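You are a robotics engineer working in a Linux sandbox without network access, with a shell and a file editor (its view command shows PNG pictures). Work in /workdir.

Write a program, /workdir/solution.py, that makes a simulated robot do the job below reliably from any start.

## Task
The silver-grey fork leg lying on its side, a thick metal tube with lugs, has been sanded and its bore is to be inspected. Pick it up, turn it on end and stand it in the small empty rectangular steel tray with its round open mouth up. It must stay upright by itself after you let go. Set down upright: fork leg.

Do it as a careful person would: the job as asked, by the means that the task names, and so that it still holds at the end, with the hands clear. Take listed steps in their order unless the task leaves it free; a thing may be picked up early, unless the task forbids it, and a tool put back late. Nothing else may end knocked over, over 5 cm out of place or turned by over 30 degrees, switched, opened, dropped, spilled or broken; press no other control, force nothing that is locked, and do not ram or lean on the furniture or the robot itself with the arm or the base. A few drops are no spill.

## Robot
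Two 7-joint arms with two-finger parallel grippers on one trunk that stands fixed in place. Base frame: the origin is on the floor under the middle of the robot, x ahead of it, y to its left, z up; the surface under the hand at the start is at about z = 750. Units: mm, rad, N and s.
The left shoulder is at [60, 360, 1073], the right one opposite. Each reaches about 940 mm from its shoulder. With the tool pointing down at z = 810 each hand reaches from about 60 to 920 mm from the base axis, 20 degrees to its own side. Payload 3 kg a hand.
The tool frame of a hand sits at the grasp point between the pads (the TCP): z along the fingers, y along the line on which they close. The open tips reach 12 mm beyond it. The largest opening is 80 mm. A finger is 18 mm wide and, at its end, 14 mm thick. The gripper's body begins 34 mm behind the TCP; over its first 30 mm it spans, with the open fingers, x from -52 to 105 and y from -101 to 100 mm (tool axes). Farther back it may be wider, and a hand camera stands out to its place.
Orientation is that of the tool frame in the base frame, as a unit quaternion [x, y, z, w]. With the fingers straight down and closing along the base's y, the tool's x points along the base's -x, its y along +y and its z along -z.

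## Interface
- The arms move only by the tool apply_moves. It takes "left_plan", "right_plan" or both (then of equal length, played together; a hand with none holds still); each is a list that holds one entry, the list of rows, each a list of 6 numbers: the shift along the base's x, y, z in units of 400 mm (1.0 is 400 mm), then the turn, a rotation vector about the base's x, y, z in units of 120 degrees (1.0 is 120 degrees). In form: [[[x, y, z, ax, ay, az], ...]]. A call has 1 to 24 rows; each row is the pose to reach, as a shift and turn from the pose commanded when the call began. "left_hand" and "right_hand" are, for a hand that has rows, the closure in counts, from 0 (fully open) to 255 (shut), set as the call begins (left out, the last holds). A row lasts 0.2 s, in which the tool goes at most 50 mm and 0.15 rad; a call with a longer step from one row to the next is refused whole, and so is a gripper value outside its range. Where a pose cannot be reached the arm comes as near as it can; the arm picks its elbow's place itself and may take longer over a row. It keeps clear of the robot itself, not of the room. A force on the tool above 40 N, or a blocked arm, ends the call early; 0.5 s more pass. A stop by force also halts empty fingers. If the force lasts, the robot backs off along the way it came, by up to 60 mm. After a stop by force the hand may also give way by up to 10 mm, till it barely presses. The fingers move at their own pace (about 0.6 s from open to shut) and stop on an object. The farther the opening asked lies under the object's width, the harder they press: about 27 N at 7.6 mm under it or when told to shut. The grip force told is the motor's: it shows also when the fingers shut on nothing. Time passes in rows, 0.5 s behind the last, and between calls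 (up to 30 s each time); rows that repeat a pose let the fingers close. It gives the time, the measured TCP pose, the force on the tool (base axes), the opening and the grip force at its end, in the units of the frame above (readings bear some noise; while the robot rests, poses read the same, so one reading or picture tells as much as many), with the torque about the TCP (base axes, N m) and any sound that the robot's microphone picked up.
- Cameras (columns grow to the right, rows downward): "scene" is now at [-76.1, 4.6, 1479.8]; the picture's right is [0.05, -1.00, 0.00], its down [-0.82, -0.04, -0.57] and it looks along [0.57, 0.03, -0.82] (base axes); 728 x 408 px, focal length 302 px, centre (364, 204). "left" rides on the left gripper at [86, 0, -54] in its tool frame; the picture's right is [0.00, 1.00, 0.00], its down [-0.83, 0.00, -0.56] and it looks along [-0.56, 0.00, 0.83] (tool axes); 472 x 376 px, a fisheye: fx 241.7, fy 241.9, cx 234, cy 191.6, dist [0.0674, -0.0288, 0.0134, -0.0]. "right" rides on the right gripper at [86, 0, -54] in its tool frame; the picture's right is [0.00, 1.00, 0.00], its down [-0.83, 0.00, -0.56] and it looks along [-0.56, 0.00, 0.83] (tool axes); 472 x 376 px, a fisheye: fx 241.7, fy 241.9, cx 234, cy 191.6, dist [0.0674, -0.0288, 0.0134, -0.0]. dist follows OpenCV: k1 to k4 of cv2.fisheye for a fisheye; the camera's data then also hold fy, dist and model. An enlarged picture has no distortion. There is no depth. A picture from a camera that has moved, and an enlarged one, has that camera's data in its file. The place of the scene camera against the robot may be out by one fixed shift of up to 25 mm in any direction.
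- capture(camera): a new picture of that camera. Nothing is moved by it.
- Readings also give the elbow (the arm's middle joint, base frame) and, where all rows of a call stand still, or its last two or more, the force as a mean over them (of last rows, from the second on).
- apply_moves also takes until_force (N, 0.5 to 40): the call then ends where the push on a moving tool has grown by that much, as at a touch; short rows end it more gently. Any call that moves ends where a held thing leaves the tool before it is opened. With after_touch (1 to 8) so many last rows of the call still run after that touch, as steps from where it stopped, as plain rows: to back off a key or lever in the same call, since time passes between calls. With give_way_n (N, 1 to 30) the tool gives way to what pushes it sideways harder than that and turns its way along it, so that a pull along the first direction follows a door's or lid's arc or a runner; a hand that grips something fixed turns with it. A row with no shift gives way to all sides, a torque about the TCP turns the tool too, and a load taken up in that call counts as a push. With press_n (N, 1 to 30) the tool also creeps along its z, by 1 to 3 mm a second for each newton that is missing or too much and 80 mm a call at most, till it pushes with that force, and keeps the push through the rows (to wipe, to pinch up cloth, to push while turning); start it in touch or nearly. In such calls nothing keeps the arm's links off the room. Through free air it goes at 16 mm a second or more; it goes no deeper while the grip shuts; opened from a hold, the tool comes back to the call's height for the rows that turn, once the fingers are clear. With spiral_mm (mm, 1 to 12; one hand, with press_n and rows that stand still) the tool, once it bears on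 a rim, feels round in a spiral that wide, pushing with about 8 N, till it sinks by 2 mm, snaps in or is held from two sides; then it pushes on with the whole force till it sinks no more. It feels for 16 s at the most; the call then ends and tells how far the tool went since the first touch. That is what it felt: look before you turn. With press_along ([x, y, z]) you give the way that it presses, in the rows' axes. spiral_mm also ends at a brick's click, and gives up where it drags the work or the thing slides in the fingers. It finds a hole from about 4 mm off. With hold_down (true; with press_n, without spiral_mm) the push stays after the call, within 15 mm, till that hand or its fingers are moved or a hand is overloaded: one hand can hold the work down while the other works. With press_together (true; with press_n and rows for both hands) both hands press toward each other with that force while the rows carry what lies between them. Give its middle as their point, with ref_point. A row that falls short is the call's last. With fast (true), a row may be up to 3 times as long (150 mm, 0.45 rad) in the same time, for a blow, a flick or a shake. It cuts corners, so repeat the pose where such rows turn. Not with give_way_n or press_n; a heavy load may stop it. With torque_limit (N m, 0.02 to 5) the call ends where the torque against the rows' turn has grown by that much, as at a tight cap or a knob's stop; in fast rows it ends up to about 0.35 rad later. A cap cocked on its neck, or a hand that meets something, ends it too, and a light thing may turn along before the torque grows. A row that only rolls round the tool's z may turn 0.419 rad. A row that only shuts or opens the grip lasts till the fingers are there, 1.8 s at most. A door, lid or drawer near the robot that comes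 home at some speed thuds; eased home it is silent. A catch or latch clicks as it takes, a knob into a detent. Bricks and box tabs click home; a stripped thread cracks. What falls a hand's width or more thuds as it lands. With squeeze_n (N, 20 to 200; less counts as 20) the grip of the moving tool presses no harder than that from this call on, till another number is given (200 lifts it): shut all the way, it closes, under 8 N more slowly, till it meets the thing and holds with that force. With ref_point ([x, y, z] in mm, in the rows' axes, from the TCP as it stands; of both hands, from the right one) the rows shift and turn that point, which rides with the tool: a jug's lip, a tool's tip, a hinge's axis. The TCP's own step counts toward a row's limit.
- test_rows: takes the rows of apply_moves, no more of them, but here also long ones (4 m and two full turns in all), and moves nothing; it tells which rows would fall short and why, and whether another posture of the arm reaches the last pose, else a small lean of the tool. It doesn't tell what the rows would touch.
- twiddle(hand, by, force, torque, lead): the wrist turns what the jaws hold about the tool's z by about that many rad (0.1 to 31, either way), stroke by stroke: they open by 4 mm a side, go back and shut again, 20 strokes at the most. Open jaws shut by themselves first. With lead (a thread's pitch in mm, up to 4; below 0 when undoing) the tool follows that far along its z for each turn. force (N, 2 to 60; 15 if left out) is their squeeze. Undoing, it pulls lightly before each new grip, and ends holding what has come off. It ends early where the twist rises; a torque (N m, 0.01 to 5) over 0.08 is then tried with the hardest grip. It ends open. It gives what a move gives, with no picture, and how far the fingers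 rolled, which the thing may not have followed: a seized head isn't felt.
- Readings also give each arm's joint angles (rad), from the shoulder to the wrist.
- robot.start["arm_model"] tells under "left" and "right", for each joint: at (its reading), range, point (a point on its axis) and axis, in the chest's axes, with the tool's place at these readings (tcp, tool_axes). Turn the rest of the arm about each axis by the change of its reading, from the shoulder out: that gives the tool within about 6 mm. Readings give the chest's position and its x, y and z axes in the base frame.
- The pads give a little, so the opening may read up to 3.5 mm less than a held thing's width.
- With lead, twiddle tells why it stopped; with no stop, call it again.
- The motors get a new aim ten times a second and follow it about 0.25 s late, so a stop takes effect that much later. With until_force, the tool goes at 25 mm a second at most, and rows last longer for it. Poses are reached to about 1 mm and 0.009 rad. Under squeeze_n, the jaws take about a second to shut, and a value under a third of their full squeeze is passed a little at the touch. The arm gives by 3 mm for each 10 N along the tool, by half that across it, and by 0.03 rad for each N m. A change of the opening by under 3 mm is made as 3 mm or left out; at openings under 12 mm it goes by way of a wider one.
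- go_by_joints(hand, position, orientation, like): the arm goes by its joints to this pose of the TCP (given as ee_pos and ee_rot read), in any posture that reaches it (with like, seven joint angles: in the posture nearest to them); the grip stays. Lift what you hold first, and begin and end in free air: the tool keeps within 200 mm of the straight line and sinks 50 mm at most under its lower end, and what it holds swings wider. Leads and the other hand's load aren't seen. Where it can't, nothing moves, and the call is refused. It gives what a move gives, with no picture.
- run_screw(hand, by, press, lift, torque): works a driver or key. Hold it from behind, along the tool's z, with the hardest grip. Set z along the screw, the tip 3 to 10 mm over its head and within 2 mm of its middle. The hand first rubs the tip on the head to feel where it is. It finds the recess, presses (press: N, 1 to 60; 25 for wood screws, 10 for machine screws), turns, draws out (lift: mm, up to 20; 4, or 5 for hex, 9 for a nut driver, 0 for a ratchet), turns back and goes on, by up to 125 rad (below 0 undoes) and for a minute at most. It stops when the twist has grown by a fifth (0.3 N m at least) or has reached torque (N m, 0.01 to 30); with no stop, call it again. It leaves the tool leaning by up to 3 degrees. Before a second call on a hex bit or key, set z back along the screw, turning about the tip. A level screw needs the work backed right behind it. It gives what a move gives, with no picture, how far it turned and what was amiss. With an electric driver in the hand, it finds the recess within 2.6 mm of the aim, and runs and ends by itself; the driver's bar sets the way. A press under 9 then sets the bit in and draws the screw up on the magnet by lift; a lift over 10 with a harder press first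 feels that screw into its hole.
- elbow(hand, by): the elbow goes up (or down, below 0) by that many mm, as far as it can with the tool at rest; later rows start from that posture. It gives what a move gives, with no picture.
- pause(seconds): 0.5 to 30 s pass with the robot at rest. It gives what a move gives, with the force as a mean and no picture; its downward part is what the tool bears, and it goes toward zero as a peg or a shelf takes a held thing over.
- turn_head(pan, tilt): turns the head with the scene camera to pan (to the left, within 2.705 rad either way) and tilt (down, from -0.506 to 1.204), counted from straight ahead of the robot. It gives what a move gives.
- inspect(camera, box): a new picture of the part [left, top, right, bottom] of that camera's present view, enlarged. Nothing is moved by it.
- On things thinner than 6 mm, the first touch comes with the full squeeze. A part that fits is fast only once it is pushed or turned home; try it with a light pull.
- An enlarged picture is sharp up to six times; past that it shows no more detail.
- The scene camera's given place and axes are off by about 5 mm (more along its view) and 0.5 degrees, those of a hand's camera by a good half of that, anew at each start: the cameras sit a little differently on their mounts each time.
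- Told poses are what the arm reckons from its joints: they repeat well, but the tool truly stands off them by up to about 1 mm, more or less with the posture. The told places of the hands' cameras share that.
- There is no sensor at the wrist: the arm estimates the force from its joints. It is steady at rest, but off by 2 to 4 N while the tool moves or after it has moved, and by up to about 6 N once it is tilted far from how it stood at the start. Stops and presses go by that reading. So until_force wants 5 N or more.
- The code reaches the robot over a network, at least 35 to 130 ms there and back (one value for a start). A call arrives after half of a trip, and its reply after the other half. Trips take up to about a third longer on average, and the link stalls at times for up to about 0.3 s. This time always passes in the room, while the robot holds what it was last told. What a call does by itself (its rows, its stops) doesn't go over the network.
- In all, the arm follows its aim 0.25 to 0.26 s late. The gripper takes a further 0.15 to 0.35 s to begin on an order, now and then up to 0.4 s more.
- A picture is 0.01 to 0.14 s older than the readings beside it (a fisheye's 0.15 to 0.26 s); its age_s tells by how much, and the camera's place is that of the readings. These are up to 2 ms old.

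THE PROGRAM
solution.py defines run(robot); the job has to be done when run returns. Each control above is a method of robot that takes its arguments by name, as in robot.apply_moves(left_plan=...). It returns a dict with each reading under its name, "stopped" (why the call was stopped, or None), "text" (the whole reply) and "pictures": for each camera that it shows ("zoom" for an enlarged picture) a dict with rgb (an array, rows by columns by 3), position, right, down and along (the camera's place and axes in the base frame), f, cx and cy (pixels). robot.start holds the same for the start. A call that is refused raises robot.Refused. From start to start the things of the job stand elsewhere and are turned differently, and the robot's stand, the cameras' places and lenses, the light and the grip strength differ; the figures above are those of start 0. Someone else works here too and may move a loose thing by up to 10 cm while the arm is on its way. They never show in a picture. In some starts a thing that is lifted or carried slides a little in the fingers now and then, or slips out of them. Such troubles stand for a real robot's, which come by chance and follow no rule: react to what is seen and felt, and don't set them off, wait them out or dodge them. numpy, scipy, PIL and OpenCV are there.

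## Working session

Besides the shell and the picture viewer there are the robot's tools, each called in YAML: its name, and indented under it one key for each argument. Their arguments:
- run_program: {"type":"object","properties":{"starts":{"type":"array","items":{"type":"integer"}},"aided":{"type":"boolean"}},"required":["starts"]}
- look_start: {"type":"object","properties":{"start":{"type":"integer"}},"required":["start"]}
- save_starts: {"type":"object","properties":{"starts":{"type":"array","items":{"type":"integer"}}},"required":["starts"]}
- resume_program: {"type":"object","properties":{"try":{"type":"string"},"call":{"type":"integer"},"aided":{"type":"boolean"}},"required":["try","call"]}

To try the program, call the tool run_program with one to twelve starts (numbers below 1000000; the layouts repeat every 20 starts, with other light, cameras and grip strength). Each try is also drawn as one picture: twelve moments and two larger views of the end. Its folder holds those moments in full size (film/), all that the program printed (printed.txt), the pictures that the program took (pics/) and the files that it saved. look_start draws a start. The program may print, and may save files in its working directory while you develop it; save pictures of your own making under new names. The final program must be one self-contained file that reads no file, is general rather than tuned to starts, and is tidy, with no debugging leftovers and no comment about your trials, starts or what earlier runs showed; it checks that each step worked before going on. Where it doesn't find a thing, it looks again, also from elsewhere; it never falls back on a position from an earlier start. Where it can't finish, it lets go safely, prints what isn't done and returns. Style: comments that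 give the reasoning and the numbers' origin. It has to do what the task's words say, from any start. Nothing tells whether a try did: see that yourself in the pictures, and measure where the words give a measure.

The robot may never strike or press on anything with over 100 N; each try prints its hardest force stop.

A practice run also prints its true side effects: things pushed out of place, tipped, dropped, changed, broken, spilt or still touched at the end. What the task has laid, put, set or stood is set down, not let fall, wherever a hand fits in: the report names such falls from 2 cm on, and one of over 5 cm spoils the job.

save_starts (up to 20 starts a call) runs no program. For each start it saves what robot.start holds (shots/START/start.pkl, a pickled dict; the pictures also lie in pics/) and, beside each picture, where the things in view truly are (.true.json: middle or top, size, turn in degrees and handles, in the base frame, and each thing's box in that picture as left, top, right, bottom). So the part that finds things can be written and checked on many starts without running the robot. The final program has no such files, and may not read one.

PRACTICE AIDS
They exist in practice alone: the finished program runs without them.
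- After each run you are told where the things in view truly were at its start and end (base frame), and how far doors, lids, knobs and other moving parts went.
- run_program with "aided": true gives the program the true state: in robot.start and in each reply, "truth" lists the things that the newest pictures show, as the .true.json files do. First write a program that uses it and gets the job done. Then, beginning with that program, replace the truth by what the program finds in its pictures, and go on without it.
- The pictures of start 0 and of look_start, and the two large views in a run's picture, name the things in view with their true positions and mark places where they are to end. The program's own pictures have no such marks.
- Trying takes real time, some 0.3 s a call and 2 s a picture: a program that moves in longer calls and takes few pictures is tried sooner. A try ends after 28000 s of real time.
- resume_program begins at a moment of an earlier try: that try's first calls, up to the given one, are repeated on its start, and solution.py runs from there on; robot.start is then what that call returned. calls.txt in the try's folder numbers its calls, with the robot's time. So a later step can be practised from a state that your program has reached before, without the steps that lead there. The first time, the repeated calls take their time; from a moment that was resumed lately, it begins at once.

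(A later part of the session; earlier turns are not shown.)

View /workdir/runs/008_start2/film.png

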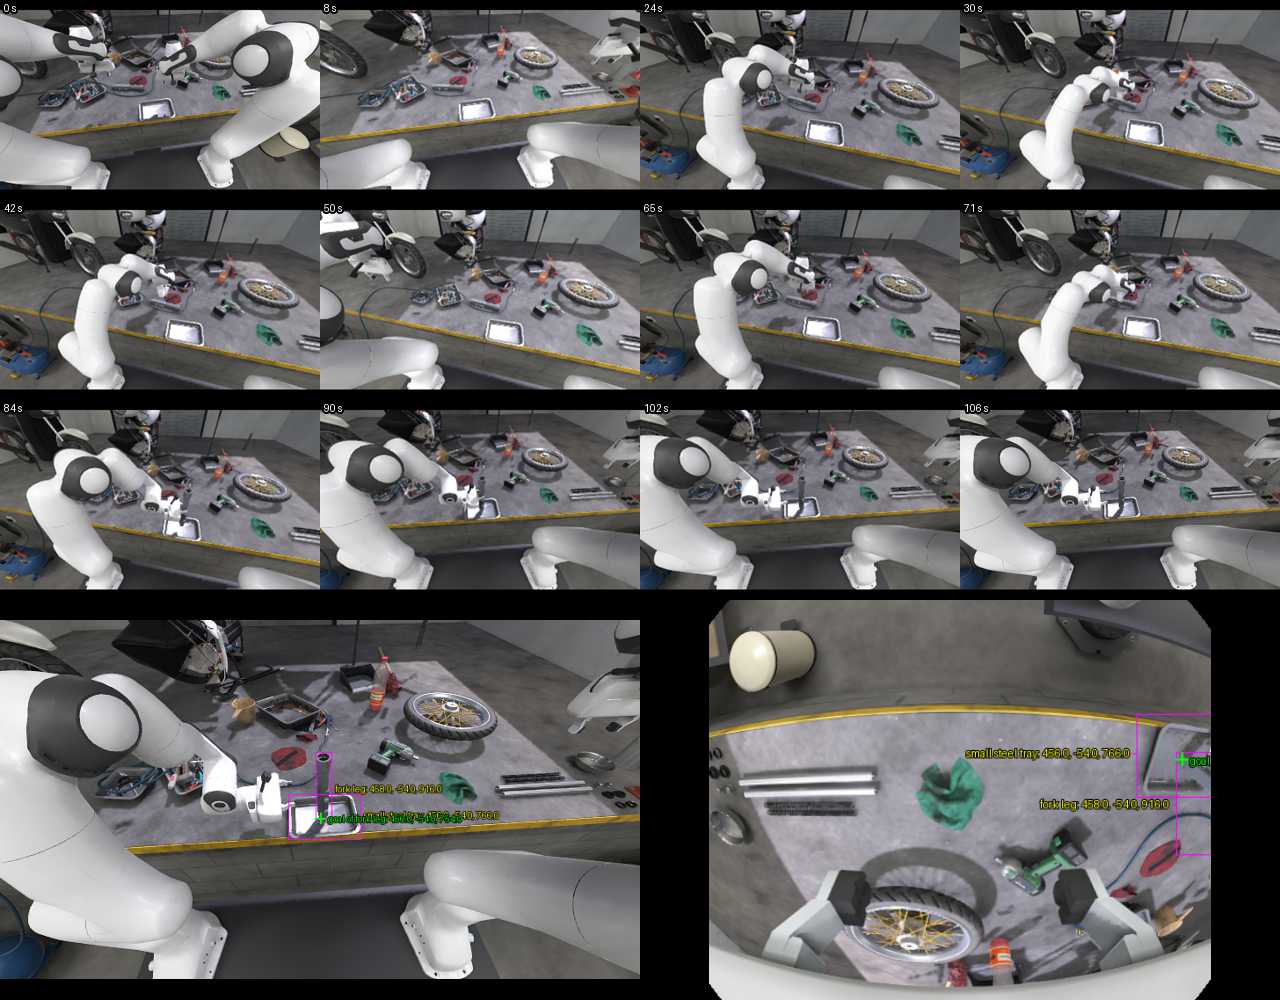

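run_program:
  starts: [9,10,11,12,13,14,15,16,17,18,19]
  aided: true

```text
start 9: the program ran to its end; ended at 64 s after 37 calls; force stops 0; side effects: none; picture: runs/009_start9/film.png
truly, at the start (base frame, mm): fork leg middle [725.0, 146.0, 772.0], turned -103.0 degrees; small steel tray top [534.0, -186.0, 754.0], turned -89.0 degrees; 14 mm socket middle [672.0, 419.0, 769.0], turned -90.0 degrees; wrench battery middle [692.0, -409.0, 784.0], turned -133.0 degrees; red screwdriver middle [627.0, 480.0, 770.0], turned -32.0 degrees; blue pliers middle [723.0, 492.0, 764.0], turned 16.0 degrees; club hammer middle [762.0, 557.0, 789.0], turned -163.0 degrees; small steel tray middle [534.0, -186.0, 766.0], turned -89.0 degrees; T-handle socket wrench middle [738.0, 477.0, 765.0], turned -149.0 degrees; blue pliers handle middle [700.0, 507.0, 763.0], turned to 0.0 degrees (shut 0.0, open 30.0); ratchet handle middle [679.0, 572.0, 804.0], turned -165.0 degrees; tool tray middle [744.0, 523.0, 775.0], turned -143.0 degrees; wrench trigger middle [755.0, -502.0, 783.0], slid to -0.0 (shut 0.0, open 7.0); wrench direction switch middle [783.0, -497.0, 783.0], slid to 0.0 (shut 0.0, open 3.0); 10 mm spanner middle [787.0, 493.0, 756.0], turned -143.0 degrees; 12 mm spanner middle [769.0, 520.0, 756.0], turned -142.0 degrees
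truly, at the end (base frame, mm): fork leg middle [533.0, -185.0, 916.0], turned -96.0 degrees; small steel tray top [534.0, -186.0, 754.0], turned -89.0 degrees; small steel tray middle [534.0, -186.0, 766.0], turned -89.0 degrees; emery cloth strip middle [814.0, 55.0, 757.0], its own corners [[748.0, 98.0, 757.0], [856.0, -8.0, 756.0], [877.0, 9.0, 757.0], [769.0, 116.0, 757.0]], 100% lying open; round red rag middle [821.0, 44.0, 753.0], its own corners [[727.0, 88.0, 753.0], [779.0, -47.0, 753.0], [911.0, 2.0, 753.0], [865.0, 137.0, 753.0]], 100% lying open; wrench battery middle [692.0, -409.0, 784.0], turned -133.0 degrees; wrench battery release key middle [663.0, -456.0, 783.0], turned to -0.0 degrees (shut 0.0, open 12.0)
truly, parts that move: blue pliers handle turns from 0 (shut) to 30 (open) degrees: 0 at the start, 0 to 0 on the way, 0 at the end; wrench trigger slides from 0 (shut) to 7 (open) mm: -0 at the start, -0 to -0 on the way, -0 at the end; wrench direction switch slides from 0 (shut) to 3 (open) mm: 0 at the start, 0 to 0 on the way, 0 at the end; wrench anvil turns from 0 (shut) to 360 (open) degrees: 0 at the start, 0 to 0 on the way, 0 at the end; wrench battery release key turns from 0 (shut) to 12 (open) degrees: -0 at the start, -0 to -0 on the way, -0 at the end
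The fork leg stands upright in the tray.

start 10: the program ran to its end; ended at 64 s after 37 calls; force stops 0; side effects: none; picture: runs/009_start10/film.png
truly, at the start (base frame, mm): fork leg middle [775.0, 146.0, 772.0], turned -103.0 degrees; small steel tray top [525.0, -104.0, 754.0], turned -28.0 degrees; small steel tray middle [525.0, -104.0, 766.0], turned -28.0 degrees; wrench battery middle [742.0, -409.0, 784.0], turned -133.0 degrees; red screwdriver middle [677.0, 480.0, 770.0], turned -32.0 degrees; 14 mm socket middle [722.0, 419.0, 769.0], turned -90.0 degrees; wrench trigger middle [805.0, -502.0, 783.0], slid to -0.0 (shut 0.0, open 7.0)
truly, at the end (base frame, mm): fork leg middle [530.0, -104.0, 916.0], turned -90.0 degrees; small steel tray top [525.0, -104.0, 754.0], turned -28.0 degrees; small steel tray middle [525.0, -104.0, 766.0], turned -28.0 degrees; emery cloth strip middle [864.0, 55.0, 757.0], its own corners [[798.0, 98.0, 757.0], [906.0, -8.0, 756.0], [927.0, 9.0, 757.0], [819.0, 116.0, 757.0]], 100% lying open; round red rag middle [871.0, 44.0, 753.0], its own corners [[777.0, 88.0, 753.0], [829.0, -47.0, 753.0], [961.0, 2.0, 753.0], [915.0, 137.0, 753.0]], 100% lying open
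truly, parts that move: wrench trigger slides from 0 (shut) to 7 (open) mm: -0 at the start, -0 to -0 on the way, -0 at the end; blue pliers handle turns from 0 (shut) to 30 (open) degrees: 0 at the start, 0 to 0 on the way, 0 at the end; wrench battery release key turns from 0 (shut) to 12 (open) degrees: -0 at the start, -0 to -0 on the way, -0 at the end
The fork leg stands upright in the tray.

start 11: the program ran to its end; ended at 65 s after 37 calls; force stops 0; side effects: none; picture: runs/009_start11/film.png
truly, at the start (base frame, mm): fork leg middle [825.0, 146.0, 772.0], turned -103.0 degrees; small steel tray top [595.0, 19.0, 754.0], turned -9.0 degrees; small steel tray middle [595.0, 19.0, 766.0], turned -9.0 degrees; red screwdriver middle [727.0, 480.0, 770.0], turned -32.0 degrees; 14 mm socket middle [773.0, 418.0, 769.0], turned -90.0 degrees; wrench battery middle [792.0, -410.0, 784.0], turned -133.0 degrees; wrench battery release key middle [763.0, -456.0, 783.0], turned to -0.0 degrees (shut 0.0, open 12.0); club hammer middle [862.0, 557.0, 789.0], turned -163.0 degrees; blue pliers middle [823.0, 492.0, 764.0], turned 16.0 degrees; blue pliers handle middle [800.0, 507.0, 763.0], turned to 0.0 degrees (shut 0.0, open 30.0); ratchet handle middle [779.0, 572.0, 804.0], turned -165.0 degrees
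truly, at the end (base frame, mm): fork leg middle [596.0, 16.0, 916.0], turned -81.0 degrees; small steel tray top [595.0, 19.0, 754.0], turned -9.0 degrees; small steel tray middle [595.0, 19.0, 766.0], turned -9.0 degrees; 14 mm socket middle [773.0, 418.0, 769.0], turned -90.0 degrees; emery cloth strip middle [914.0, 55.0, 757.0], its own corners [[848.0, 98.0, 757.0], [956.0, -9.0, 756.0], [977.0, 9.0, 757.0], [869.0, 116.0, 757.0]], 100% lying open; round red rag middle [921.0, 44.0, 753.0], its own corners [[827.0, 88.0, 753.0], [879.0, -47.0, 753.0], [1011.0, 2.0, 753.0], [965.0, 137.0, 753.0]], 100% lying open; red screwdriver middle [727.0, 480.0, 770.0], turned -32.0 degrees
truly, parts that move: wrench battery release key turns from 0 (shut) to 12 (open) degrees: -0 at the start, -0 to -0 on the way, -0 at the end; blue pliers handle turns from 0 (shut) to 30 (open) degrees: 0 at the start, 0 to 0 on the way, 0 at the end
The fork leg stands upright in the tray.

start 12: the program ran to its end; ended at 116 s after 61 calls; force stops 0; side effects: none; picture: runs/009_start12/film.png
truly, at the start (base frame, mm): fork leg middle [775.0, 96.0, 772.0], turned -103.0 degrees; small steel tray top [517.0, -190.0, 754.0], turned 83.0 degrees; small steel tray middle [517.0, -190.0, 766.0], turned 83.0 degrees; 14 mm socket middle [722.0, 368.0, 769.0], turned -90.0 degrees; red screwdriver middle [677.0, 430.0, 770.0], turned -32.0 degrees; club hammer middle [812.0, 507.0, 789.0], turned -163.0 degrees; wrench battery middle [742.0, -460.0, 784.0], turned -133.0 degrees; blue pliers middle [773.0, 442.0, 764.0], turned 16.0 degrees; blue pliers handle middle [750.0, 457.0, 763.0], turned to 0.0 degrees (shut 0.0, open 30.0)
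truly, at the end (base frame, mm): fork leg middle [518.0, -189.0, 916.0], turned 63.0 degrees; small steel tray top [517.0, -190.0, 754.0], turned 83.0 degrees; small steel tray middle [517.0, -190.0, 766.0], turned 83.0 degrees; wrench battery middle [742.0, -460.0, 784.0], turned -133.0 degrees
truly, parts that move: blue pliers handle turns from 0 (shut) to 30 (open) degrees: 0 at the start, 0 to 0 on the way, 0 at the end
Setback: the left hand did not get there: stopped in row 7 (left hand): the held thing left the tool; the commanded pose is now the measured one
The fork leg stands upright in the tray.

start 13: the program ran to its end; ended at 65 s after 37 calls; force stops 0; side effects: none; picture: runs/009_start13/film.png
truly, at the start (base frame, mm): fork leg middle [775.0, 146.0, 772.0], turned -103.0 degrees; small steel tray top [458.0, -180.0, 754.0], turned 2.0 degrees; small steel tray middle [458.0, -180.0, 766.0], turned 2.0 degrees; wrench battery middle [742.0, -410.0, 784.0], turned -133.0 degrees; wrench battery release key middle [713.0, -456.0, 783.0], turned to -0.0 degrees (shut 0.0, open 12.0); 14 mm socket middle [723.0, 418.0, 769.0], turned -90.0 degrees; red screwdriver middle [677.0, 480.0, 770.0], turned -32.0 degrees
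truly, at the end (base frame, mm): fork leg middle [458.0, -179.0, 916.0], turned -100.0 degrees; small steel tray top [458.0, -180.0, 754.0], turned 2.0 degrees; small steel tray middle [458.0, -180.0, 766.0], turned 2.0 degrees; emery cloth strip middle [864.0, 55.0, 757.0], its own corners [[798.0, 98.0, 757.0], [906.0, -9.0, 756.0], [927.0, 9.0, 757.0], [819.0, 116.0, 757.0]], 100% lying open; round red rag middle [871.0, 44.0, 753.0], its own corners [[777.0, 88.0, 753.0], [829.0, -47.0, 753.0], [961.0, 2.0, 753.0], [915.0, 137.0, 753.0]], 100% lying open
truly, parts that move: wrench battery release key turns from 0 (shut) to 12 (open) degrees: -0 at the start, -0 to -0 on the way, -0 at the end; blue pliers handle turns from 0 (shut) to 30 (open) degrees: 0 at the start, 0 to 0 on the way, 0 at the end
The fork leg stands upright in the tray.

start 14: the program ran to its end; ended at 64 s after 37 calls; force stops 0; side effects: none; picture: runs/009_start14/film.png
truly, at the start (base frame, mm): fork leg middle [775.0, 146.0, 772.0], turned -103.0 degrees; small steel tray top [505.0, -110.0, 754.0], turned -78.0 degrees; small steel tray middle [505.0, -110.0, 766.0], turned -78.0 degrees; 14 mm socket middle [723.0, 418.0, 769.0], turned -90.0 degrees; wrench battery middle [742.0, -410.0, 784.0], turned -133.0 degrees; red screwdriver middle [677.0, 480.0, 770.0], turned -32.0 degrees; wrench battery release key middle [713.0, -456.0, 783.0], turned to -0.0 degrees (shut 0.0, open 12.0); club hammer middle [812.0, 557.0, 789.0], turned -163.0 degrees; blue pliers middle [773.0, 492.0, 764.0], turned 16.0 degrees; blue pliers handle middle [750.0, 507.0, 763.0], turned to 0.0 degrees (shut 0.0, open 30.0); T-handle socket wrench middle [788.0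, 477.0, 765.0], turned -149.0 degrees; ratchet handle middle [729.0, 572.0, 804.0], turned -165.0 degrees; tool tray middle [794.0, 523.0, 775.0], turned -143.0 degrees; 10 mm spanner middle [837.0, 493.0, 756.0], turned -143.0 degrees; 12 mm spanner middle [819.0, 519.0, 756.0], turned -142.0 degrees; wrench trigger middle [805.0, -502.0, 783.0], slid to -0.0 (shut 0.0, open 7.0)
truly, at the end (base frame, mm): fork leg middle [503.0, -109.0, 916.0], turned -93.0 degrees; small steel tray top [505.0, -110.0, 754.0], turned -78.0 degrees; small steel tray middle [505.0, -110.0, 766.0], turned -78.0 degrees; emery cloth strip middle [864.0, 55.0, 757.0], its own corners [[798.0, 98.0, 757.0], [906.0, -9.0, 756.0], [927.0, 9.0, 757.0], [819.0, 116.0, 757.0]], 100% lying open; round red rag middle [871.0, 44.0, 753.0], its own corners [[777.0, 88.0, 753.0], [829.0, -47.0, 753.0], [961.0, 2.0, 753.0], [915.0, 137.0, 753.0]], 100% lying open
truly, parts that move: wrench battery release key turns from 0 (shut) to 12 (open) degrees: -0 at the start, -0 to -0 on the way, -0 at the end; blue pliers handle turns from 0 (shut) to 30 (open) degrees: 0 at the start, 0 to 0 on the way, 0 at the end; wrench trigger slides from 0 (shut) to 7 (open) mm: -0 at the start, -0 to -0 on the way, -0 at the end
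The fork leg stands upright in the tray.

start 15: the program ran to its end; ended at 66 s after 37 calls; force stops 0; side effects: none; picture: runs/009_start15/film.png
truly, at the start (base frame, mm): fork leg middle [825.0, 146.0, 772.0], turned -103.0 degrees; small steel tray top [556.0, -67.0, 754.0], turned 132.0 degrees; small steel tray middle [556.0, -67.0, 766.0], turned 132.0 degrees; wrench battery middle [792.0, -410.0, 784.0], turned -133.0 degrees; wrench battery release key middle [763.0, -456.0, 783.0], turned to -0.0 degrees (shut 0.0, open 12.0); red screwdriver middle [727.0, 480.0, 770.0], turned -32.0 degrees; 14 mm socket middle [773.0, 418.0, 769.0], turned -90.0 degrees; club hammer middle [862.0, 557.0, 789.0], turned -163.0 degrees; blue pliers middle [823.0, 492.0, 764.0], turned 16.0 degrees
truly, at the end (base frame, mm): fork leg middle [556.0, -69.0, 916.0], turned -89.0 degrees; small steel tray top [556.0, -67.0, 754.0], turned 132.0 degrees; small steel tray middle [556.0, -67.0, 766.0], turned 132.0 degrees; emery cloth strip middle [914.0, 55.0, 757.0], its own corners [[848.0, 98.0, 757.0], [956.0, -9.0, 756.0], [977.0, 9.0, 757.0], [869.0, 116.0, 757.0]], 100% lying open; round red rag middle [921.0, 44.0, 753.0], its own corners [[827.0, 88.0, 753.0], [879.0, -47.0, 753.0], [1011.0, 2.0, 753.0], [965.0, 137.0, 753.0]], 100% lying open
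truly, parts that move: wrench battery release key turns from 0 (shut) to 12 (open) degrees: -0 at the start, -0 to -0 on the way, -0 at the end; blue pliers handle turns from 0 (shut) to 30 (open) degrees: 0 at the start, 0 to 0 on the way, 0 at the end
The fork leg stands upright in the tray.

start 16: the program ran to its end; ended at 63 s after 37 calls; force stops 0; side effects: none; picture: runs/009_start16/film.png
truly, at the start (base frame, mm): fork leg middle [775.0, 146.0, 772.0], turned -103.0 degrees; small steel tray top [474.0, -67.0, 754.0], turned 175.0 degrees; wrench battery middle [742.0, -409.0, 784.0], turned -133.0 degrees; 14 mm socket middle [722.0, 419.0, 769.0], turned -90.0 degrees; red screwdriver middle [677.0, 480.0, 770.0], turned -32.0 degrees; small steel tray middle [474.0, -67.0, 766.0], turned 175.0 degrees; club hammer middle [812.0, 557.0, 789.0], turned -163.0 degrees; blue pliers middle [773.0, 492.0, 764.0], turned 16.0 degrees; wrench trigger middle [805.0, -502.0, 783.0], slid to -0.0 (shut 0.0, open 7.0); blue pliers handle middle [750.0, 507.0, 763.0], turned to 0.0 degrees (shut 0.0, open 30.0); T-handle socket wrench middle [788.0, 477.0, 765.0], turned -149.0 degrees; ratchet handle middle [729.0, 572.0, 804.0], turned -165.0 degrees; impact wrench middle [813.0, -500.0, 783.0], turned -133.0 degrees
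truly, at the end (base frame, mm): fork leg middle [481.0, -65.0, 916.0], turned -88.0 degrees; small steel tray top [474.0, -67.0, 754.0], turned 175.0 degrees; small steel tray middle [474.0, -67.0, 766.0], turned 175.0 degrees; emery cloth strip middle [864.0, 55.0, 757.0], its own corners [[798.0, 98.0, 757.0], [906.0, -8.0, 756.0], [927.0, 10.0, 757.0], [819.0, 116.0, 757.0]], 100% lying open; round red rag middle [871.0, 44.0, 753.0], its own corners [[777.0, 88.0, 753.0], [829.0, -47.0, 753.0], [961.0, 2.0, 753.0], [915.0, 137.0, 753.0]], 100% lying open
truly, parts that move: wrench trigger slides from 0 (shut) to 7 (open) mm: -0 at the start, -0 to -0 on the way, -0 at the end; blue pliers handle turns from 0 (shut) to 30 (open) degrees: 0 at the start, 0 to 0 on the way, 0 at the end
The fork leg stands upright in the tray.

start 17: the program ran to its end; ended at 67 s after 37 calls; force stops 0; side effects: none; picture: runs/009_start17/film.png
truly, at the start (base frame, mm): fork leg middle [775.0, 196.0, 772.0], turned -103.0 degrees; small steel tray top [510.0, -188.0, 754.0], turned 26.0 degrees; small steel tray middle [510.0, -188.0, 766.0], turned 26.0 degrees; wrench battery middle [742.0, -359.0, 784.0], turned -133.0 degrees; wrench battery release key middle [713.0, -406.0, 783.0], turned to -0.0 degrees (shut 0.0, open 12.0); 14 mm socket middle [722.0, 469.0, 769.0], turned -90.0 degrees; red screwdriver middle [677.0, 530.0, 770.0], turned -32.0 degrees; blue pliers middle [773.0, 542.0, 764.0], turned 16.0 degrees; club hammer middle [812.0, 607.0, 789.0], turned -163.0 degrees; T-handle socket wrench middle [788.0, 527.0, 765.0], turned -149.0 degrees; wrench trigger middle [805.0, -452.0, 783.0], slid to -0.0 (shut 0.0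, open 7.0); blue pliers handle middle [750.0, 557.0, 763.0], turned to 0.0 degrees (shut 0.0, open 30.0); emery cloth strip middle [864.0, 105.0, 757.0], its own corners [[798.0, 148.0, 757.0], [906.0, 42.0, 756.0], [927.0, 59.0, 757.0], [819.0, 166.0, 757.0]], 100% lying open; round red rag middle [871.0, 94.0, 753.0], its own corners [[777.0, 138.0, 753.0], [829.0, 3.0, 753.0], [961.0, 52.0, 753.0], [915.0, 187.0, 753.0]], 100% lying open; ratchet handle middle [729.0, 622.0, 804.0], turned -165.0 degrees; impact wrench middle [813.0, -450.0, 783.0], turned -133.0 degrees
truly, at the end (base frame, mm): fork leg middle [509.0, -186.0, 916.0], turned -100.0 degrees; small steel tray top [510.0, -188.0, 754.0], turned 26.0 degrees; small steel tray middle [510.0, -188.0, 766.0], turned 26.0 degrees; wrench battery middle [742.0, -359.0, 784.0], turned -133.0 degrees; wrench battery release key middle [713.0, -406.0, 783.0], turned to -0.0 degrees (shut 0.0, open 12.0); emery cloth strip middle [864.0, 105.0, 757.0], its own corners [[798.0, 148.0, 757.0], [906.0, 42.0, 756.0], [927.0, 59.0, 757.0], [819.0, 166.0, 757.0]], 100% lying open; round red rag middle [871.0, 94.0, 753.0], its own corners [[777.0, 138.0, 753.0], [829.0, 3.0, 753.0], [961.0, 52.0, 753.0], [915.0, 187.0, 753.0]], 100% lying open
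truly, parts that move: wrench battery release key turns from 0 (shut) to 12 (open) degrees: -0 at the start, -0 to -0 on the way, -0 at the end; wrench trigger slides from 0 (shut) to 7 (open) mm: -0 at the start, -0 to -0 on the way, -0 at the end; blue pliers handle turns from 0 (shut) to 30 (open) degrees: 0 at the start, 0 to 0 on the way, 0 at the end; wrench direction switch slides from 0 (shut) to 3 (open) mm: 0 at the start, 0 to 0 on the way, 0 at the end
The fork leg stands upright in the tray.

start 18: the program ran to its end; ended at 65 s after 37 calls; force stops 0; side effects: none; picture: runs/009_start18/film.png
truly, at the start (base frame, mm): fork leg middle [775.0, 146.0, 772.0], turned -103.0 degrees; small steel tray top [533.0, -217.0, 754.0], turned -166.0 degrees; small steel tray middle [533.0, -217.0, 766.0], turned -166.0 degrees; 14 mm socket middle [723.0, 418.0, 769.0], turned -90.0 degrees; red screwdriver middle [677.0, 480.0, 770.0], turned -32.0 degrees; blue pliers middle [773.0, 492.0, 764.0], turned 16.0 degrees; club hammer middle [812.0, 557.0, 789.0], turned -163.0 degrees; T-handle socket wrench middle [788.0, 477.0, 765.0], turned -149.0 degrees; blue pliers handle middle [750.0, 507.0, 763.0], turned to 0.0 degrees (shut 0.0, open 30.0); wrench battery middle [742.0, -410.0, 784.0], turned -133.0 degrees; emery cloth strip middle [864.0, 55.0, 757.0], its own corners [[798.0, 98.0, 757.0], [906.0, -9.0, 756.0], [927.0, 9.0, 757.0], [819.0, 116.0, 757.0]], 100% lying open; round red rag middle [871.0, 44.0, 753.0], its own corners [[777.0, 88.0, 753.0], [829.0, -47.0, 753.0], [961.0, 2.0, 753.0], [915.0, 137.0, 753.0]], 100% lying open; ratchet handle middle [729.0, 572.0, 804.0], turned -165.0 degrees; tool tray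 middle [794.0, 523.0, 775.0], turned -143.0 degrees
truly, at the end (base frame, mm): fork leg middle [531.0, -216.0, 916.0], turned -102.0 degrees; small steel tray top [533.0, -217.0, 754.0], turned -166.0 degrees; small steel tray middle [533.0, -217.0, 766.0], turned -166.0 degrees; emery cloth strip middle [864.0, 55.0, 757.0], its own corners [[798.0, 98.0, 757.0], [906.0, -9.0, 756.0], [927.0, 9.0, 757.0], [819.0, 116.0, 757.0]], 100% lying open; round red rag middle [871.0, 44.0, 753.0], its own corners [[777.0, 88.0, 753.0], [829.0, -47.0, 753.0], [961.0, 2.0, 753.0], [915.0, 137.0, 753.0]], 100% lying open; wrench battery middle [742.0, -410.0, 784.0], turned -133.0 degrees; wrench battery release key middle [713.0, -456.0, 783.0], turned to -0.0 degrees (shut 0.0, open 12.0)
truly, parts that move: blue pliers handle turns from 0 (shut) to 30 (open) degrees: 0 at the start, 0 to 0 on the way, 0 at the end; wrench trigger slides from 0 (shut) to 7 (open) mm: -0 at the start, -0 to -0 on the way, -0 at the end; wrench battery release key turns from 0 (shut) to 12 (open) degrees: -0 at the start, -0 to -0 on the way, -0 at the end
The fork leg stands upright in the tray.

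start 19: the program ran to its end; ended at 116 s after 62 calls; force stops 0; side effects: none; picture: runs/009_start19/film.png
truly, at the start (base frame, mm): fork leg middle [725.0, 146.0, 772.0], turned -103.0 degrees; small steel tray top [491.0, -216.0, 754.0], turned 83.0 degrees; small steel tray middle [491.0, -216.0, 766.0], turned 83.0 degrees; wrench battery middle [692.0, -409.0, 784.0], turned -133.0 degrees; 14 mm socket middle [672.0, 419.0, 769.0], turned -90.0 degrees; red screwdriver middle [627.0, 480.0, 770.0], turned -32.0 degrees; emery cloth strip middle [814.0, 55.0, 757.0], its own corners [[748.0, 98.0, 757.0], [856.0, -8.0, 756.0], [877.0, 9.0, 757.0], [769.0, 116.0, 757.0]], 100% lying open; round red rag middle [821.0, 44.0, 753.0], its own corners [[727.0, 88.0, 753.0], [779.0, -47.0, 753.0], [911.0, 2.0, 753.0], [865.0, 137.0, 753.0]], 100% lying open; blue pliers middle [723.0, 492.0, 764.0], turned 16.0 degrees; T-handle socket wrench middle [738.0, 477.0, 765.0], turned -149.0 degrees; wrench trigger middle [755.0, -502.0, 783.0], slid to -0.0 (shut 0.0, open 7.0); club hammer middle [762.0, 557.0, 789.0], turned -163.0 degrees; blue pliers handle middle [700.0, 507.0, 763.0], turned to 0.0 degrees (shut 0.0, open 30.0); impact wrench middle [763.0, -500.0, 783.0], turned -133.0 degrees; ratchet handle middle [679.0, 572.0, 804.0], turned -165.0 degrees; tool tray middle [744.0, 523.0, 775.0], turned -143.0 degrees
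truly, at the end (base frame, mm): fork leg middle [509.0, -216.0, 916.0], turned -86.0 degrees; small steel tray top [491.0, -216.0, 754.0], turned 83.0 degrees
truly, parts that move: wrench trigger slides from 0 (shut) to 7 (open) mm: -0 at the start, -0 to -0 on the way, -0 at the end; blue pliers handle turns from 0 (shut) to 30 (open) degrees: 0 at the start, 0 to 0 on the way, 0 at the end; wrench battery release key turns from 0 (shut) to 12 (open) degrees: -0 at the start, -0 to -0 on the way, -0 at the end
Setback: the head camera does not show the leg in the hand
Setback: the fork leg was not found
Setback: the fork leg was not found
Not done
```

```bash
cd /workdir && sed -n 18,40p runs/009_start19/log.txt | cut -c1-290; echo; sed -n 20,50p runs/009_start12/log.txt | cut -c1-260; echo; for d in runs/008_start? runs/009_start*; do echo $d $(grep 'measure_held' $d/log.txt | sed -E 's/.*measure_held (\[[^]]*\]).*lean ([0-9.]+).*/\1 \2/' | tr '\n' ' ') $(grep check_standing $d/log.txt | sed -E 's/.*check_standing (\[[^]]*\]).*lean ([0-9.]+).*/ST\1 \2/') $(grep "'left_hand': 255" $d/log.txt | head -1 | sed -E 's/.*gap ([0-9. ]+) q.*/\1/'); done
```

```text
16 left 4 {'until_force': 10} t 32.8 [720.0, 130.2, 772.1] Fz -0.1 gap 66.0 0.1 q [0.4, 0.9, -0.1, 1.5, 0.1, 0.7, 1.6] ez 1212.0  LEG [725.0, 146.0, 772.0] -103.0 tilt 89 TRAY [491.0, -216.0, 766.0]
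17 capture left LEG [725.0, 146.0, 772.0] -103.0 tilt 89 TRAY [491.0, -216.0, 766.0]
   match check_unmoved [0.67] [720.1 129.3 772.6] mid [723.8 145.4 772.2] hd -102.7 lean 88.8 {'left': [-3.0, 1.5, 1.6, 0.1, 0.1, -0.1]}
18 left 5 {'left_hand': 255} t 34.9 [720.1, 130.1, 772.3] Fz 0.8 gap 39.0 21.7 q [0.4, 0.9, -0.1, 1.6, 0.1, 0.7, 1.6] ez 1212.9  LEG [724.0, 147.0, 772.0] -94.0 tilt 89 TRAY [491.0, -216.0, 766.0]
19 left 11  t 37.7 [719.9, 129.9, 872.0] Fz -7.6 gap 39.0 21.7 q [0.4, 0.7, -0.1, 1.6, 0.1, 0.9, 1.6] ez 1264.0  LEG [723.0, 146.0, 866.0] -103.0 tilt 74 TRAY [491.0, -216.0, 766.0]
20 left 24  t 43.1 [482.5, -207.2, 997.5] Fz -6.3 gap 39.0 22.1 q [0.2, 0.6, 0.6, 1.9, 1.8, 0.9, 0.5] ez 1294.2  LEG [482.0, -212.0, 981.0] -99.0 tilt 14 TRAY [491.0, -216.0, 766.0]
21 capture left LEG [482.0, -211.0, 981.0] -99.0 tilt 13 TRAY [491.0, -216.0, 766.0]
   best [0.54] [ 482.7 -208.5  996.8] hd 81.1 lean 11.4 others [0.32 0.26]
23 inspect scene LEG [481.0, -212.0, 981.0] -98.0 tilt 13 TRAY [491.0, -216.0, 766.0]
   match measure_held [0.69 0.66] [ 482.6 -208.3  998.2] mid [ 481.9 -212.   982.1] hd 79.2 lean 13.0 {'scene': [4.6, -4.6, 12.6, -0.0, -0.2, 0.2], 'left': [-4.3, 1.5, 1.8, 0.2, 0.3, -0.2]}
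   best [0.83] [ 488.8 -216.6  752.1] hd 173.3 lean 90.2 others [0.62]
24 left 8  t 48.6 [488.7, -214.9, 1002.1] Fz -5.4 gap 39.0 21.8 q [0.3, 0.5, 0.6, 1.9, 1.7, 0.7, 0.7] ez 1307.9  LEG [489.0, -215.0, 985.0] -98.0 tilt 1 TRAY [491.0, -216.0, 766.0]
25 capture left LEG [489.0, -215.0, 984.0] -98.0 tilt 1 TRAY [491.0, -216.0, 766.0]
   best [0.75] [ 487.4 -216.1 1002.3] hd -173.5 lean 0.5 others [0.55 0.49]
27 inspect scene LEG [489.0, -215.0, 984.0] -98.0 tilt 1 TRAY [491.0, -216.0, 766.0]
   match measure_held [0.64 0.68] [ 487.4 -215.9 1002.5] mid [ 487.5 -215.6  986. ] hd -113.7 lean 1.0 {'scene': [4.1, -5.0, 13.4, 0.1, -0.1, 0.0], 'left': [-3.2, 1.5, 1.8, -0.0, 0.3, -0.2]}
   best [0.85] [ 486.9 -215.   751.7] hd 173.3 lean 90.0 others [0.67]
28 left 7  t 53.3 [488.4, -213.6, 946.6] Fz -6.2 gap 39.0 21.9 q [0.3, 0.7, 0.6, 1.8, 1.7, 0.8, 0.6] ez 1281.1  LEG [488.0, -214.0, 929.0] -98.0 tilt 1 TRAY [491.0, -216.0, 766.0]
29 capture left LEG [488.0, -214.0, 929.0] -98.0 tilt 1 TRAY [491.0, -216.0, 766.0]
   best [0.72] [ 487.1 -214.5  946.6] hd 80.1 lean 0.8 others [0.53 0.48]
31 inspect scene LEG [488.0, -214.0, 929.0] -98.0 tilt 1 TRAY [491.0, -216.0, 766.0]
   match measure_held [0.66 0.72] [ 487.1 -214.4  946.7] mid [ 487.1 -214.6  930.2] hd 83.4 lean 0.7 {'scene': [7.9, -5.1, 10.2, 0.1, -0.2, 0.1], 'left': [-3.0, 1.5, 1.6, 0.1, 0.2, -0.1]}
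   best [0.87] [ 489.2 -216.2  750.2] hd 173.4 lean 90.0 others [0.57]

   match check_unmoved [0.7] [770.3  79.2 774.6] mid [774.   95.3 774.3] hd -103.0 lean 88.9 {'left': [-3.1, -0.1, 0.4, -0.0, 0.1, -0.1]}
18 left 5 {'left_hand': 255} t 35.1 [770.1, 80.4, 774.0] Fz 0.0 gap 39.1 36.4 q [0.4, 1.1, -0.1, 1.1, 0.1, 0.9, 1.7] ez 1144.0  LEG [774.0, 96.0, 772.0] -92.0 tilt 89 TRAY [517.0, -190.0, 766.0]
19 left 10  t 37.6 [770.2, 79.9, 871.7] Fz -6.8 gap 39.1 35.7 q [0.4, 0.9, -0.1, 1.2, 0.1, 1.1, 1.7] ez 1199.1  LEG [774.0, 96.0, 870.0] -95.0 tilt 89 TRAY [517.0, -190.0, 766.0]
20 left 24  t 39.7 [699.7, 5.1, 937.7] Fz -1.6 gap 0.0 23.3 q [0.3, 0.7, 0.1, 1.5, 0.5, 0.9, 1.5] ez 1270.9 stopped in row 7 (left hand): the held thing left the tool; the commanded p LEG [721.0, 5.0, 777.0] -90.0 tilt 87 TRAY [517.0, -190.0, 766.0]
PRINT Setback: the left hand did not get there: stopped in row 7 (left hand): the held thing left the tool; the commanded pose is now the measured one
21 pause  LEG [721.0, 5.0, 777.0] -90.0 tilt 87 TRAY [517.0, -190.0, 766.0]
22 left 5 {'left_hand': 0} t 44.6 [699.8, 5.0, 937.7] Fz -1.2 gap 80.0 0.0 q [0.3, 0.7, 0.1, 1.5, 0.5, 0.9, 1.5] ez 1270.9  LEG [721.0, 5.0, 777.0] -90.0 tilt 87 TRAY [517.0, -190.0, 766.0]
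23 left 21  t 50.1 [331.0, 678.9, 1230.1] Fz -0.9 gap 80.0 0.2 q [-0.1, -0.5, -0.6, 2.1, -0.3, 1.5, -0.6] ez 1379.0  LEG [721.0, 5.0, 777.0] -90.0 tilt 87
25 inspect scene LEG [721.0, 5.0, 777.0] -90.0 tilt 87
27 inspect scene LEG [721.0, 5.0, 777.0] -90.0 tilt 87
   best [0.96] [ 516.  -190.8  749.9] hd 172.6 lean 90.0 others [0.6]
29 inspect scene LEG [721.0, 5.0, 777.0] -90.0 tilt 87
   best [0.83] [721.2 -13.  772.3] hd -89.4 lean 88.0 others [0.66 0.37]
30 test_rows every row is in reach
31 test_rows right hand would fall short: row 9, 10 (row 9: joint 7 at its end (1 is at the shoulder); short by 5.0 mm and 0.524 rad; another posture of the arm re
32 test_rows every row is in reach
33 right 18 {'right_hand': 45} t 66.9 [635.7, -11.8, 966.8] Fz 0.7 gap 66.0 0.0 q [0.3, 0.5, 0.2, 1.7, -0.1, 1.0, 0.6] ez 1314.1  LEG [721.0, 5.0, 777.0] -90.0 tilt 87 TRAY [517.0, -190.0, 766.0]
34 capture right LEG [721.0, 5.0, 777.0] -90.0 tilt 87 TRAY [517.0, -190.0, 766.0]
   best [0.79] [720.9 -13.6 773.6] hd -89.7 lean 87.9 others [0.65 0.53]
35 right 15  t 72.1 [720.9, -11.4, 833.1] Fz 1.0 gap 66.0 0.1 q [0.2, 1.0, 0.4, 1.3, -0.4, 1.0, -0.9] ez 1188.8  LEG [721.0, 5.0, 777.0] -90.0 tilt 87 TRAY [517.0, -190.0, 766.0]
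36 capture right LEG [721.0, 5.0, 777.0] -90.0 tilt 87 TRAY [517.0, -190.0, 766.0]
   match check_unmoved [0.68] [721.4 -12.3 776.8] mid [721.5   4.2 776. ] hd -90.4 lean 87.2 {}
   match pick [0.79 0.68] [720.1 -11.5 774.5] mid [720.2   5.  773.7] hd -90.3 lean 87.3 {'right': [0.6, -0.9, 2.1, 0.2, -0.3, -0.2]}
37 right 2  t 73.4 [720.7, -9.6, 814.3] Fz 1.1 gap 66.0 0.0 q [0.3, 1.0, 0.4, 1.2, -0.4, 1.0, -0.9] ez 1176.8  LEG [721.0, 5.0, 777.0] -90.0 tilt 87 TRAY [517.0, -190.0, 766.0]
38 right 4 {'until_force': 10} t 75.6 [719.9, -11.4, 774.2] Fz 0.8 gap 66.0 0.2 q [0.3, 1.1, 0.3, 1.2, -0.4, 1.0, -0.9] ez 1154.0  LEG [721.0, 5.0, 777.0] -90.0 tilt 87 TRAY [517.0, -190.0, 766.0]
39 capture right LEG [721.0, 5.0, 777.0] -90.0 tilt 87 TRAY [517.0, -190.0, 766.0]
   match check_unmoved [0.65] [720.1 -12.9 773.8] mid [720.2   3.6 773.1] hd -90.4 lean 87.4 {'right': [0.6, -0.9, 2.1, 0.2, -0.3, -0.2]}
40 right 5 {'right_hand': 255} t 77.9 [720.0, -11.6, 774.3] Fz 1.1 gap 38.8 36.0 q [0.3, 1.1, 0.3, 1.2, -0.4, 1.0, -0.9] ez 1155.1  LEG [721.0, 5.0, 777.0] -90.0 tilt 87 TRAY [517.0, -190.0, 766.0]
41 right 11  t 80.6 [720.6, -11.5, 874.2] Fz -6.4 gap 38.8 35.7 q [0.2, 0.9, 0.4, 1.3, -0.4, 1.1, -0.9] ez 1208.0  LEG [721.0, 5.0, 877.0] -92.0 tilt 87 TRAY [517.0, -190.0, 766.0]
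42 right 20  t 85.3 [635.9, -86.1, 874.4] Fz -6.7 gap 38.8 35.7 q [0.3, 0.5, 0.2, 1.8, -0.1, 0.8, 0.4] ez 1302.1  LEG [653.0, -86.0, 877.0] -177.0 tilt 86 TRAY [517.0, -190.0, 766.0]
43 right 19  t 89.7 [565.2, -148.4, 942.2] Fz -7.2 gap 38.8 35.8 q [0.2, 0.2, 0.1, 2.2, 0.6, 0.9, 1.0] ez 1364.8  LEG [572.0, -164.0, 937.0] 110.0 tilt 60 TRAY [517.0, -190.0, 766.0]

runs/008_start1 [0.7] 16.3 [0.62 0.81] 0.6 [0.63 0.78] 0.4 ST[0.62] 0.5 39.0 25.4
runs/008_start2 [0.67 0.63] 0.4 [0.64 0.63] 0.2 [0.61 0.65] 0.2 ST[0.61] 0.1 38.9 42.8
runs/008_start3 [0.52 0.55] 0.2 [0.63 0.56] 0.1 [0.61 0.55] 0.1 ST[0.58] 0.5 38.9 35.1
runs/008_start4 [0.56 0.63] 0.7 [0.6 0.65] 0.4 [0.61 0.61] 0.3 ST[0.58] 0.5 38.9 29.9
runs/008_start5 [0.67 0.75] 3.0 [0.64 0.74] 0.1 [0.64 0.73] 0.2 ST[0.63] 0.5 38.9 35.8
runs/008_start6 [0.62 0.63] 2.0 [0.7 0.64] 0.5 [0.65 0.67] 0.5 ST[0.68] 0.6 39.0 34.6
runs/008_start7 [0.73] 15.5 [0.67 0.81] 0.9 [0.65 0.81] 0.9 ST[0.63] 0.5 39.1 22.8
runs/008_start8 [0.65 0.71] 0.0 [0.67 0.7 ] 0.1 [0.65 0.72] 0.0 ST[0.65] 0.1 38.9 45.0
runs/009_start10 [0.61 0.7 ] 6.3 [0.64 0.7 ] 0.2 [0.61 0.72] 0.1 ST[0.61] 0.3 39.0 37.8
runs/009_start11 [0.73] 17.0 [0.67 0.73] 0.7 [0.64 0.7 ] 0.6 ST[0.65] 0.5 38.9 23.2
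runs/009_start12 [0.69 0.68] 0.7 [0.67 0.68] 0.3 [0.68 0.68] 0.2 ST[0.64] 0.3 39.1 36.4
runs/009_start13 [0.68 0.65] 0.7 [0.68 0.64] 0.4 [0.66 0.65] 0.4 ST[0.68] 0.1 39.1 30.8
runs/009_start14 [0.67 0.54] 1.1 [0.67 0.57] 0.5 [0.68 0.56] 0.4 ST[0.66] 0.3 38.9 28.6
runs/009_start15 [0.63 0.55] 0.6 [0.64 0.55] 0.1 [0.65 0.56] 0.3 ST[0.64] 0.3 39.0 39.2
runs/009_start16 [0.6 0.51] 0.4 [0.61 0.53] 0.7 [0.61 0.54] 0.7 ST[0.64] 0.5 39.0 41.6
runs/009_start17 [0.69 0.63] 5.2 [0.7 0.65] 0.3 [0.67 0.63] 0.3 ST[0.68] 0.5 39.0 26.2
runs/009_start18 [0.68 0.64] 0.2 [0.67 0.66] 0.4 [0.67 0.68] 0.3 ST[0.68] 0.4 39.0 40.8
runs/009_start19 [0.69 0.66] 13.0 [0.64 0.68] 1.0 [0.66 0.72] 0.7 [0.44 0. ] 14.9 39.0 21.7
runs/009_start9 [0.66 0.68] 0.1 [0.65 0.72] 0.2 [0.63 0.73] 0.2 ST[0.59] 0.2 38.9 32.5
```

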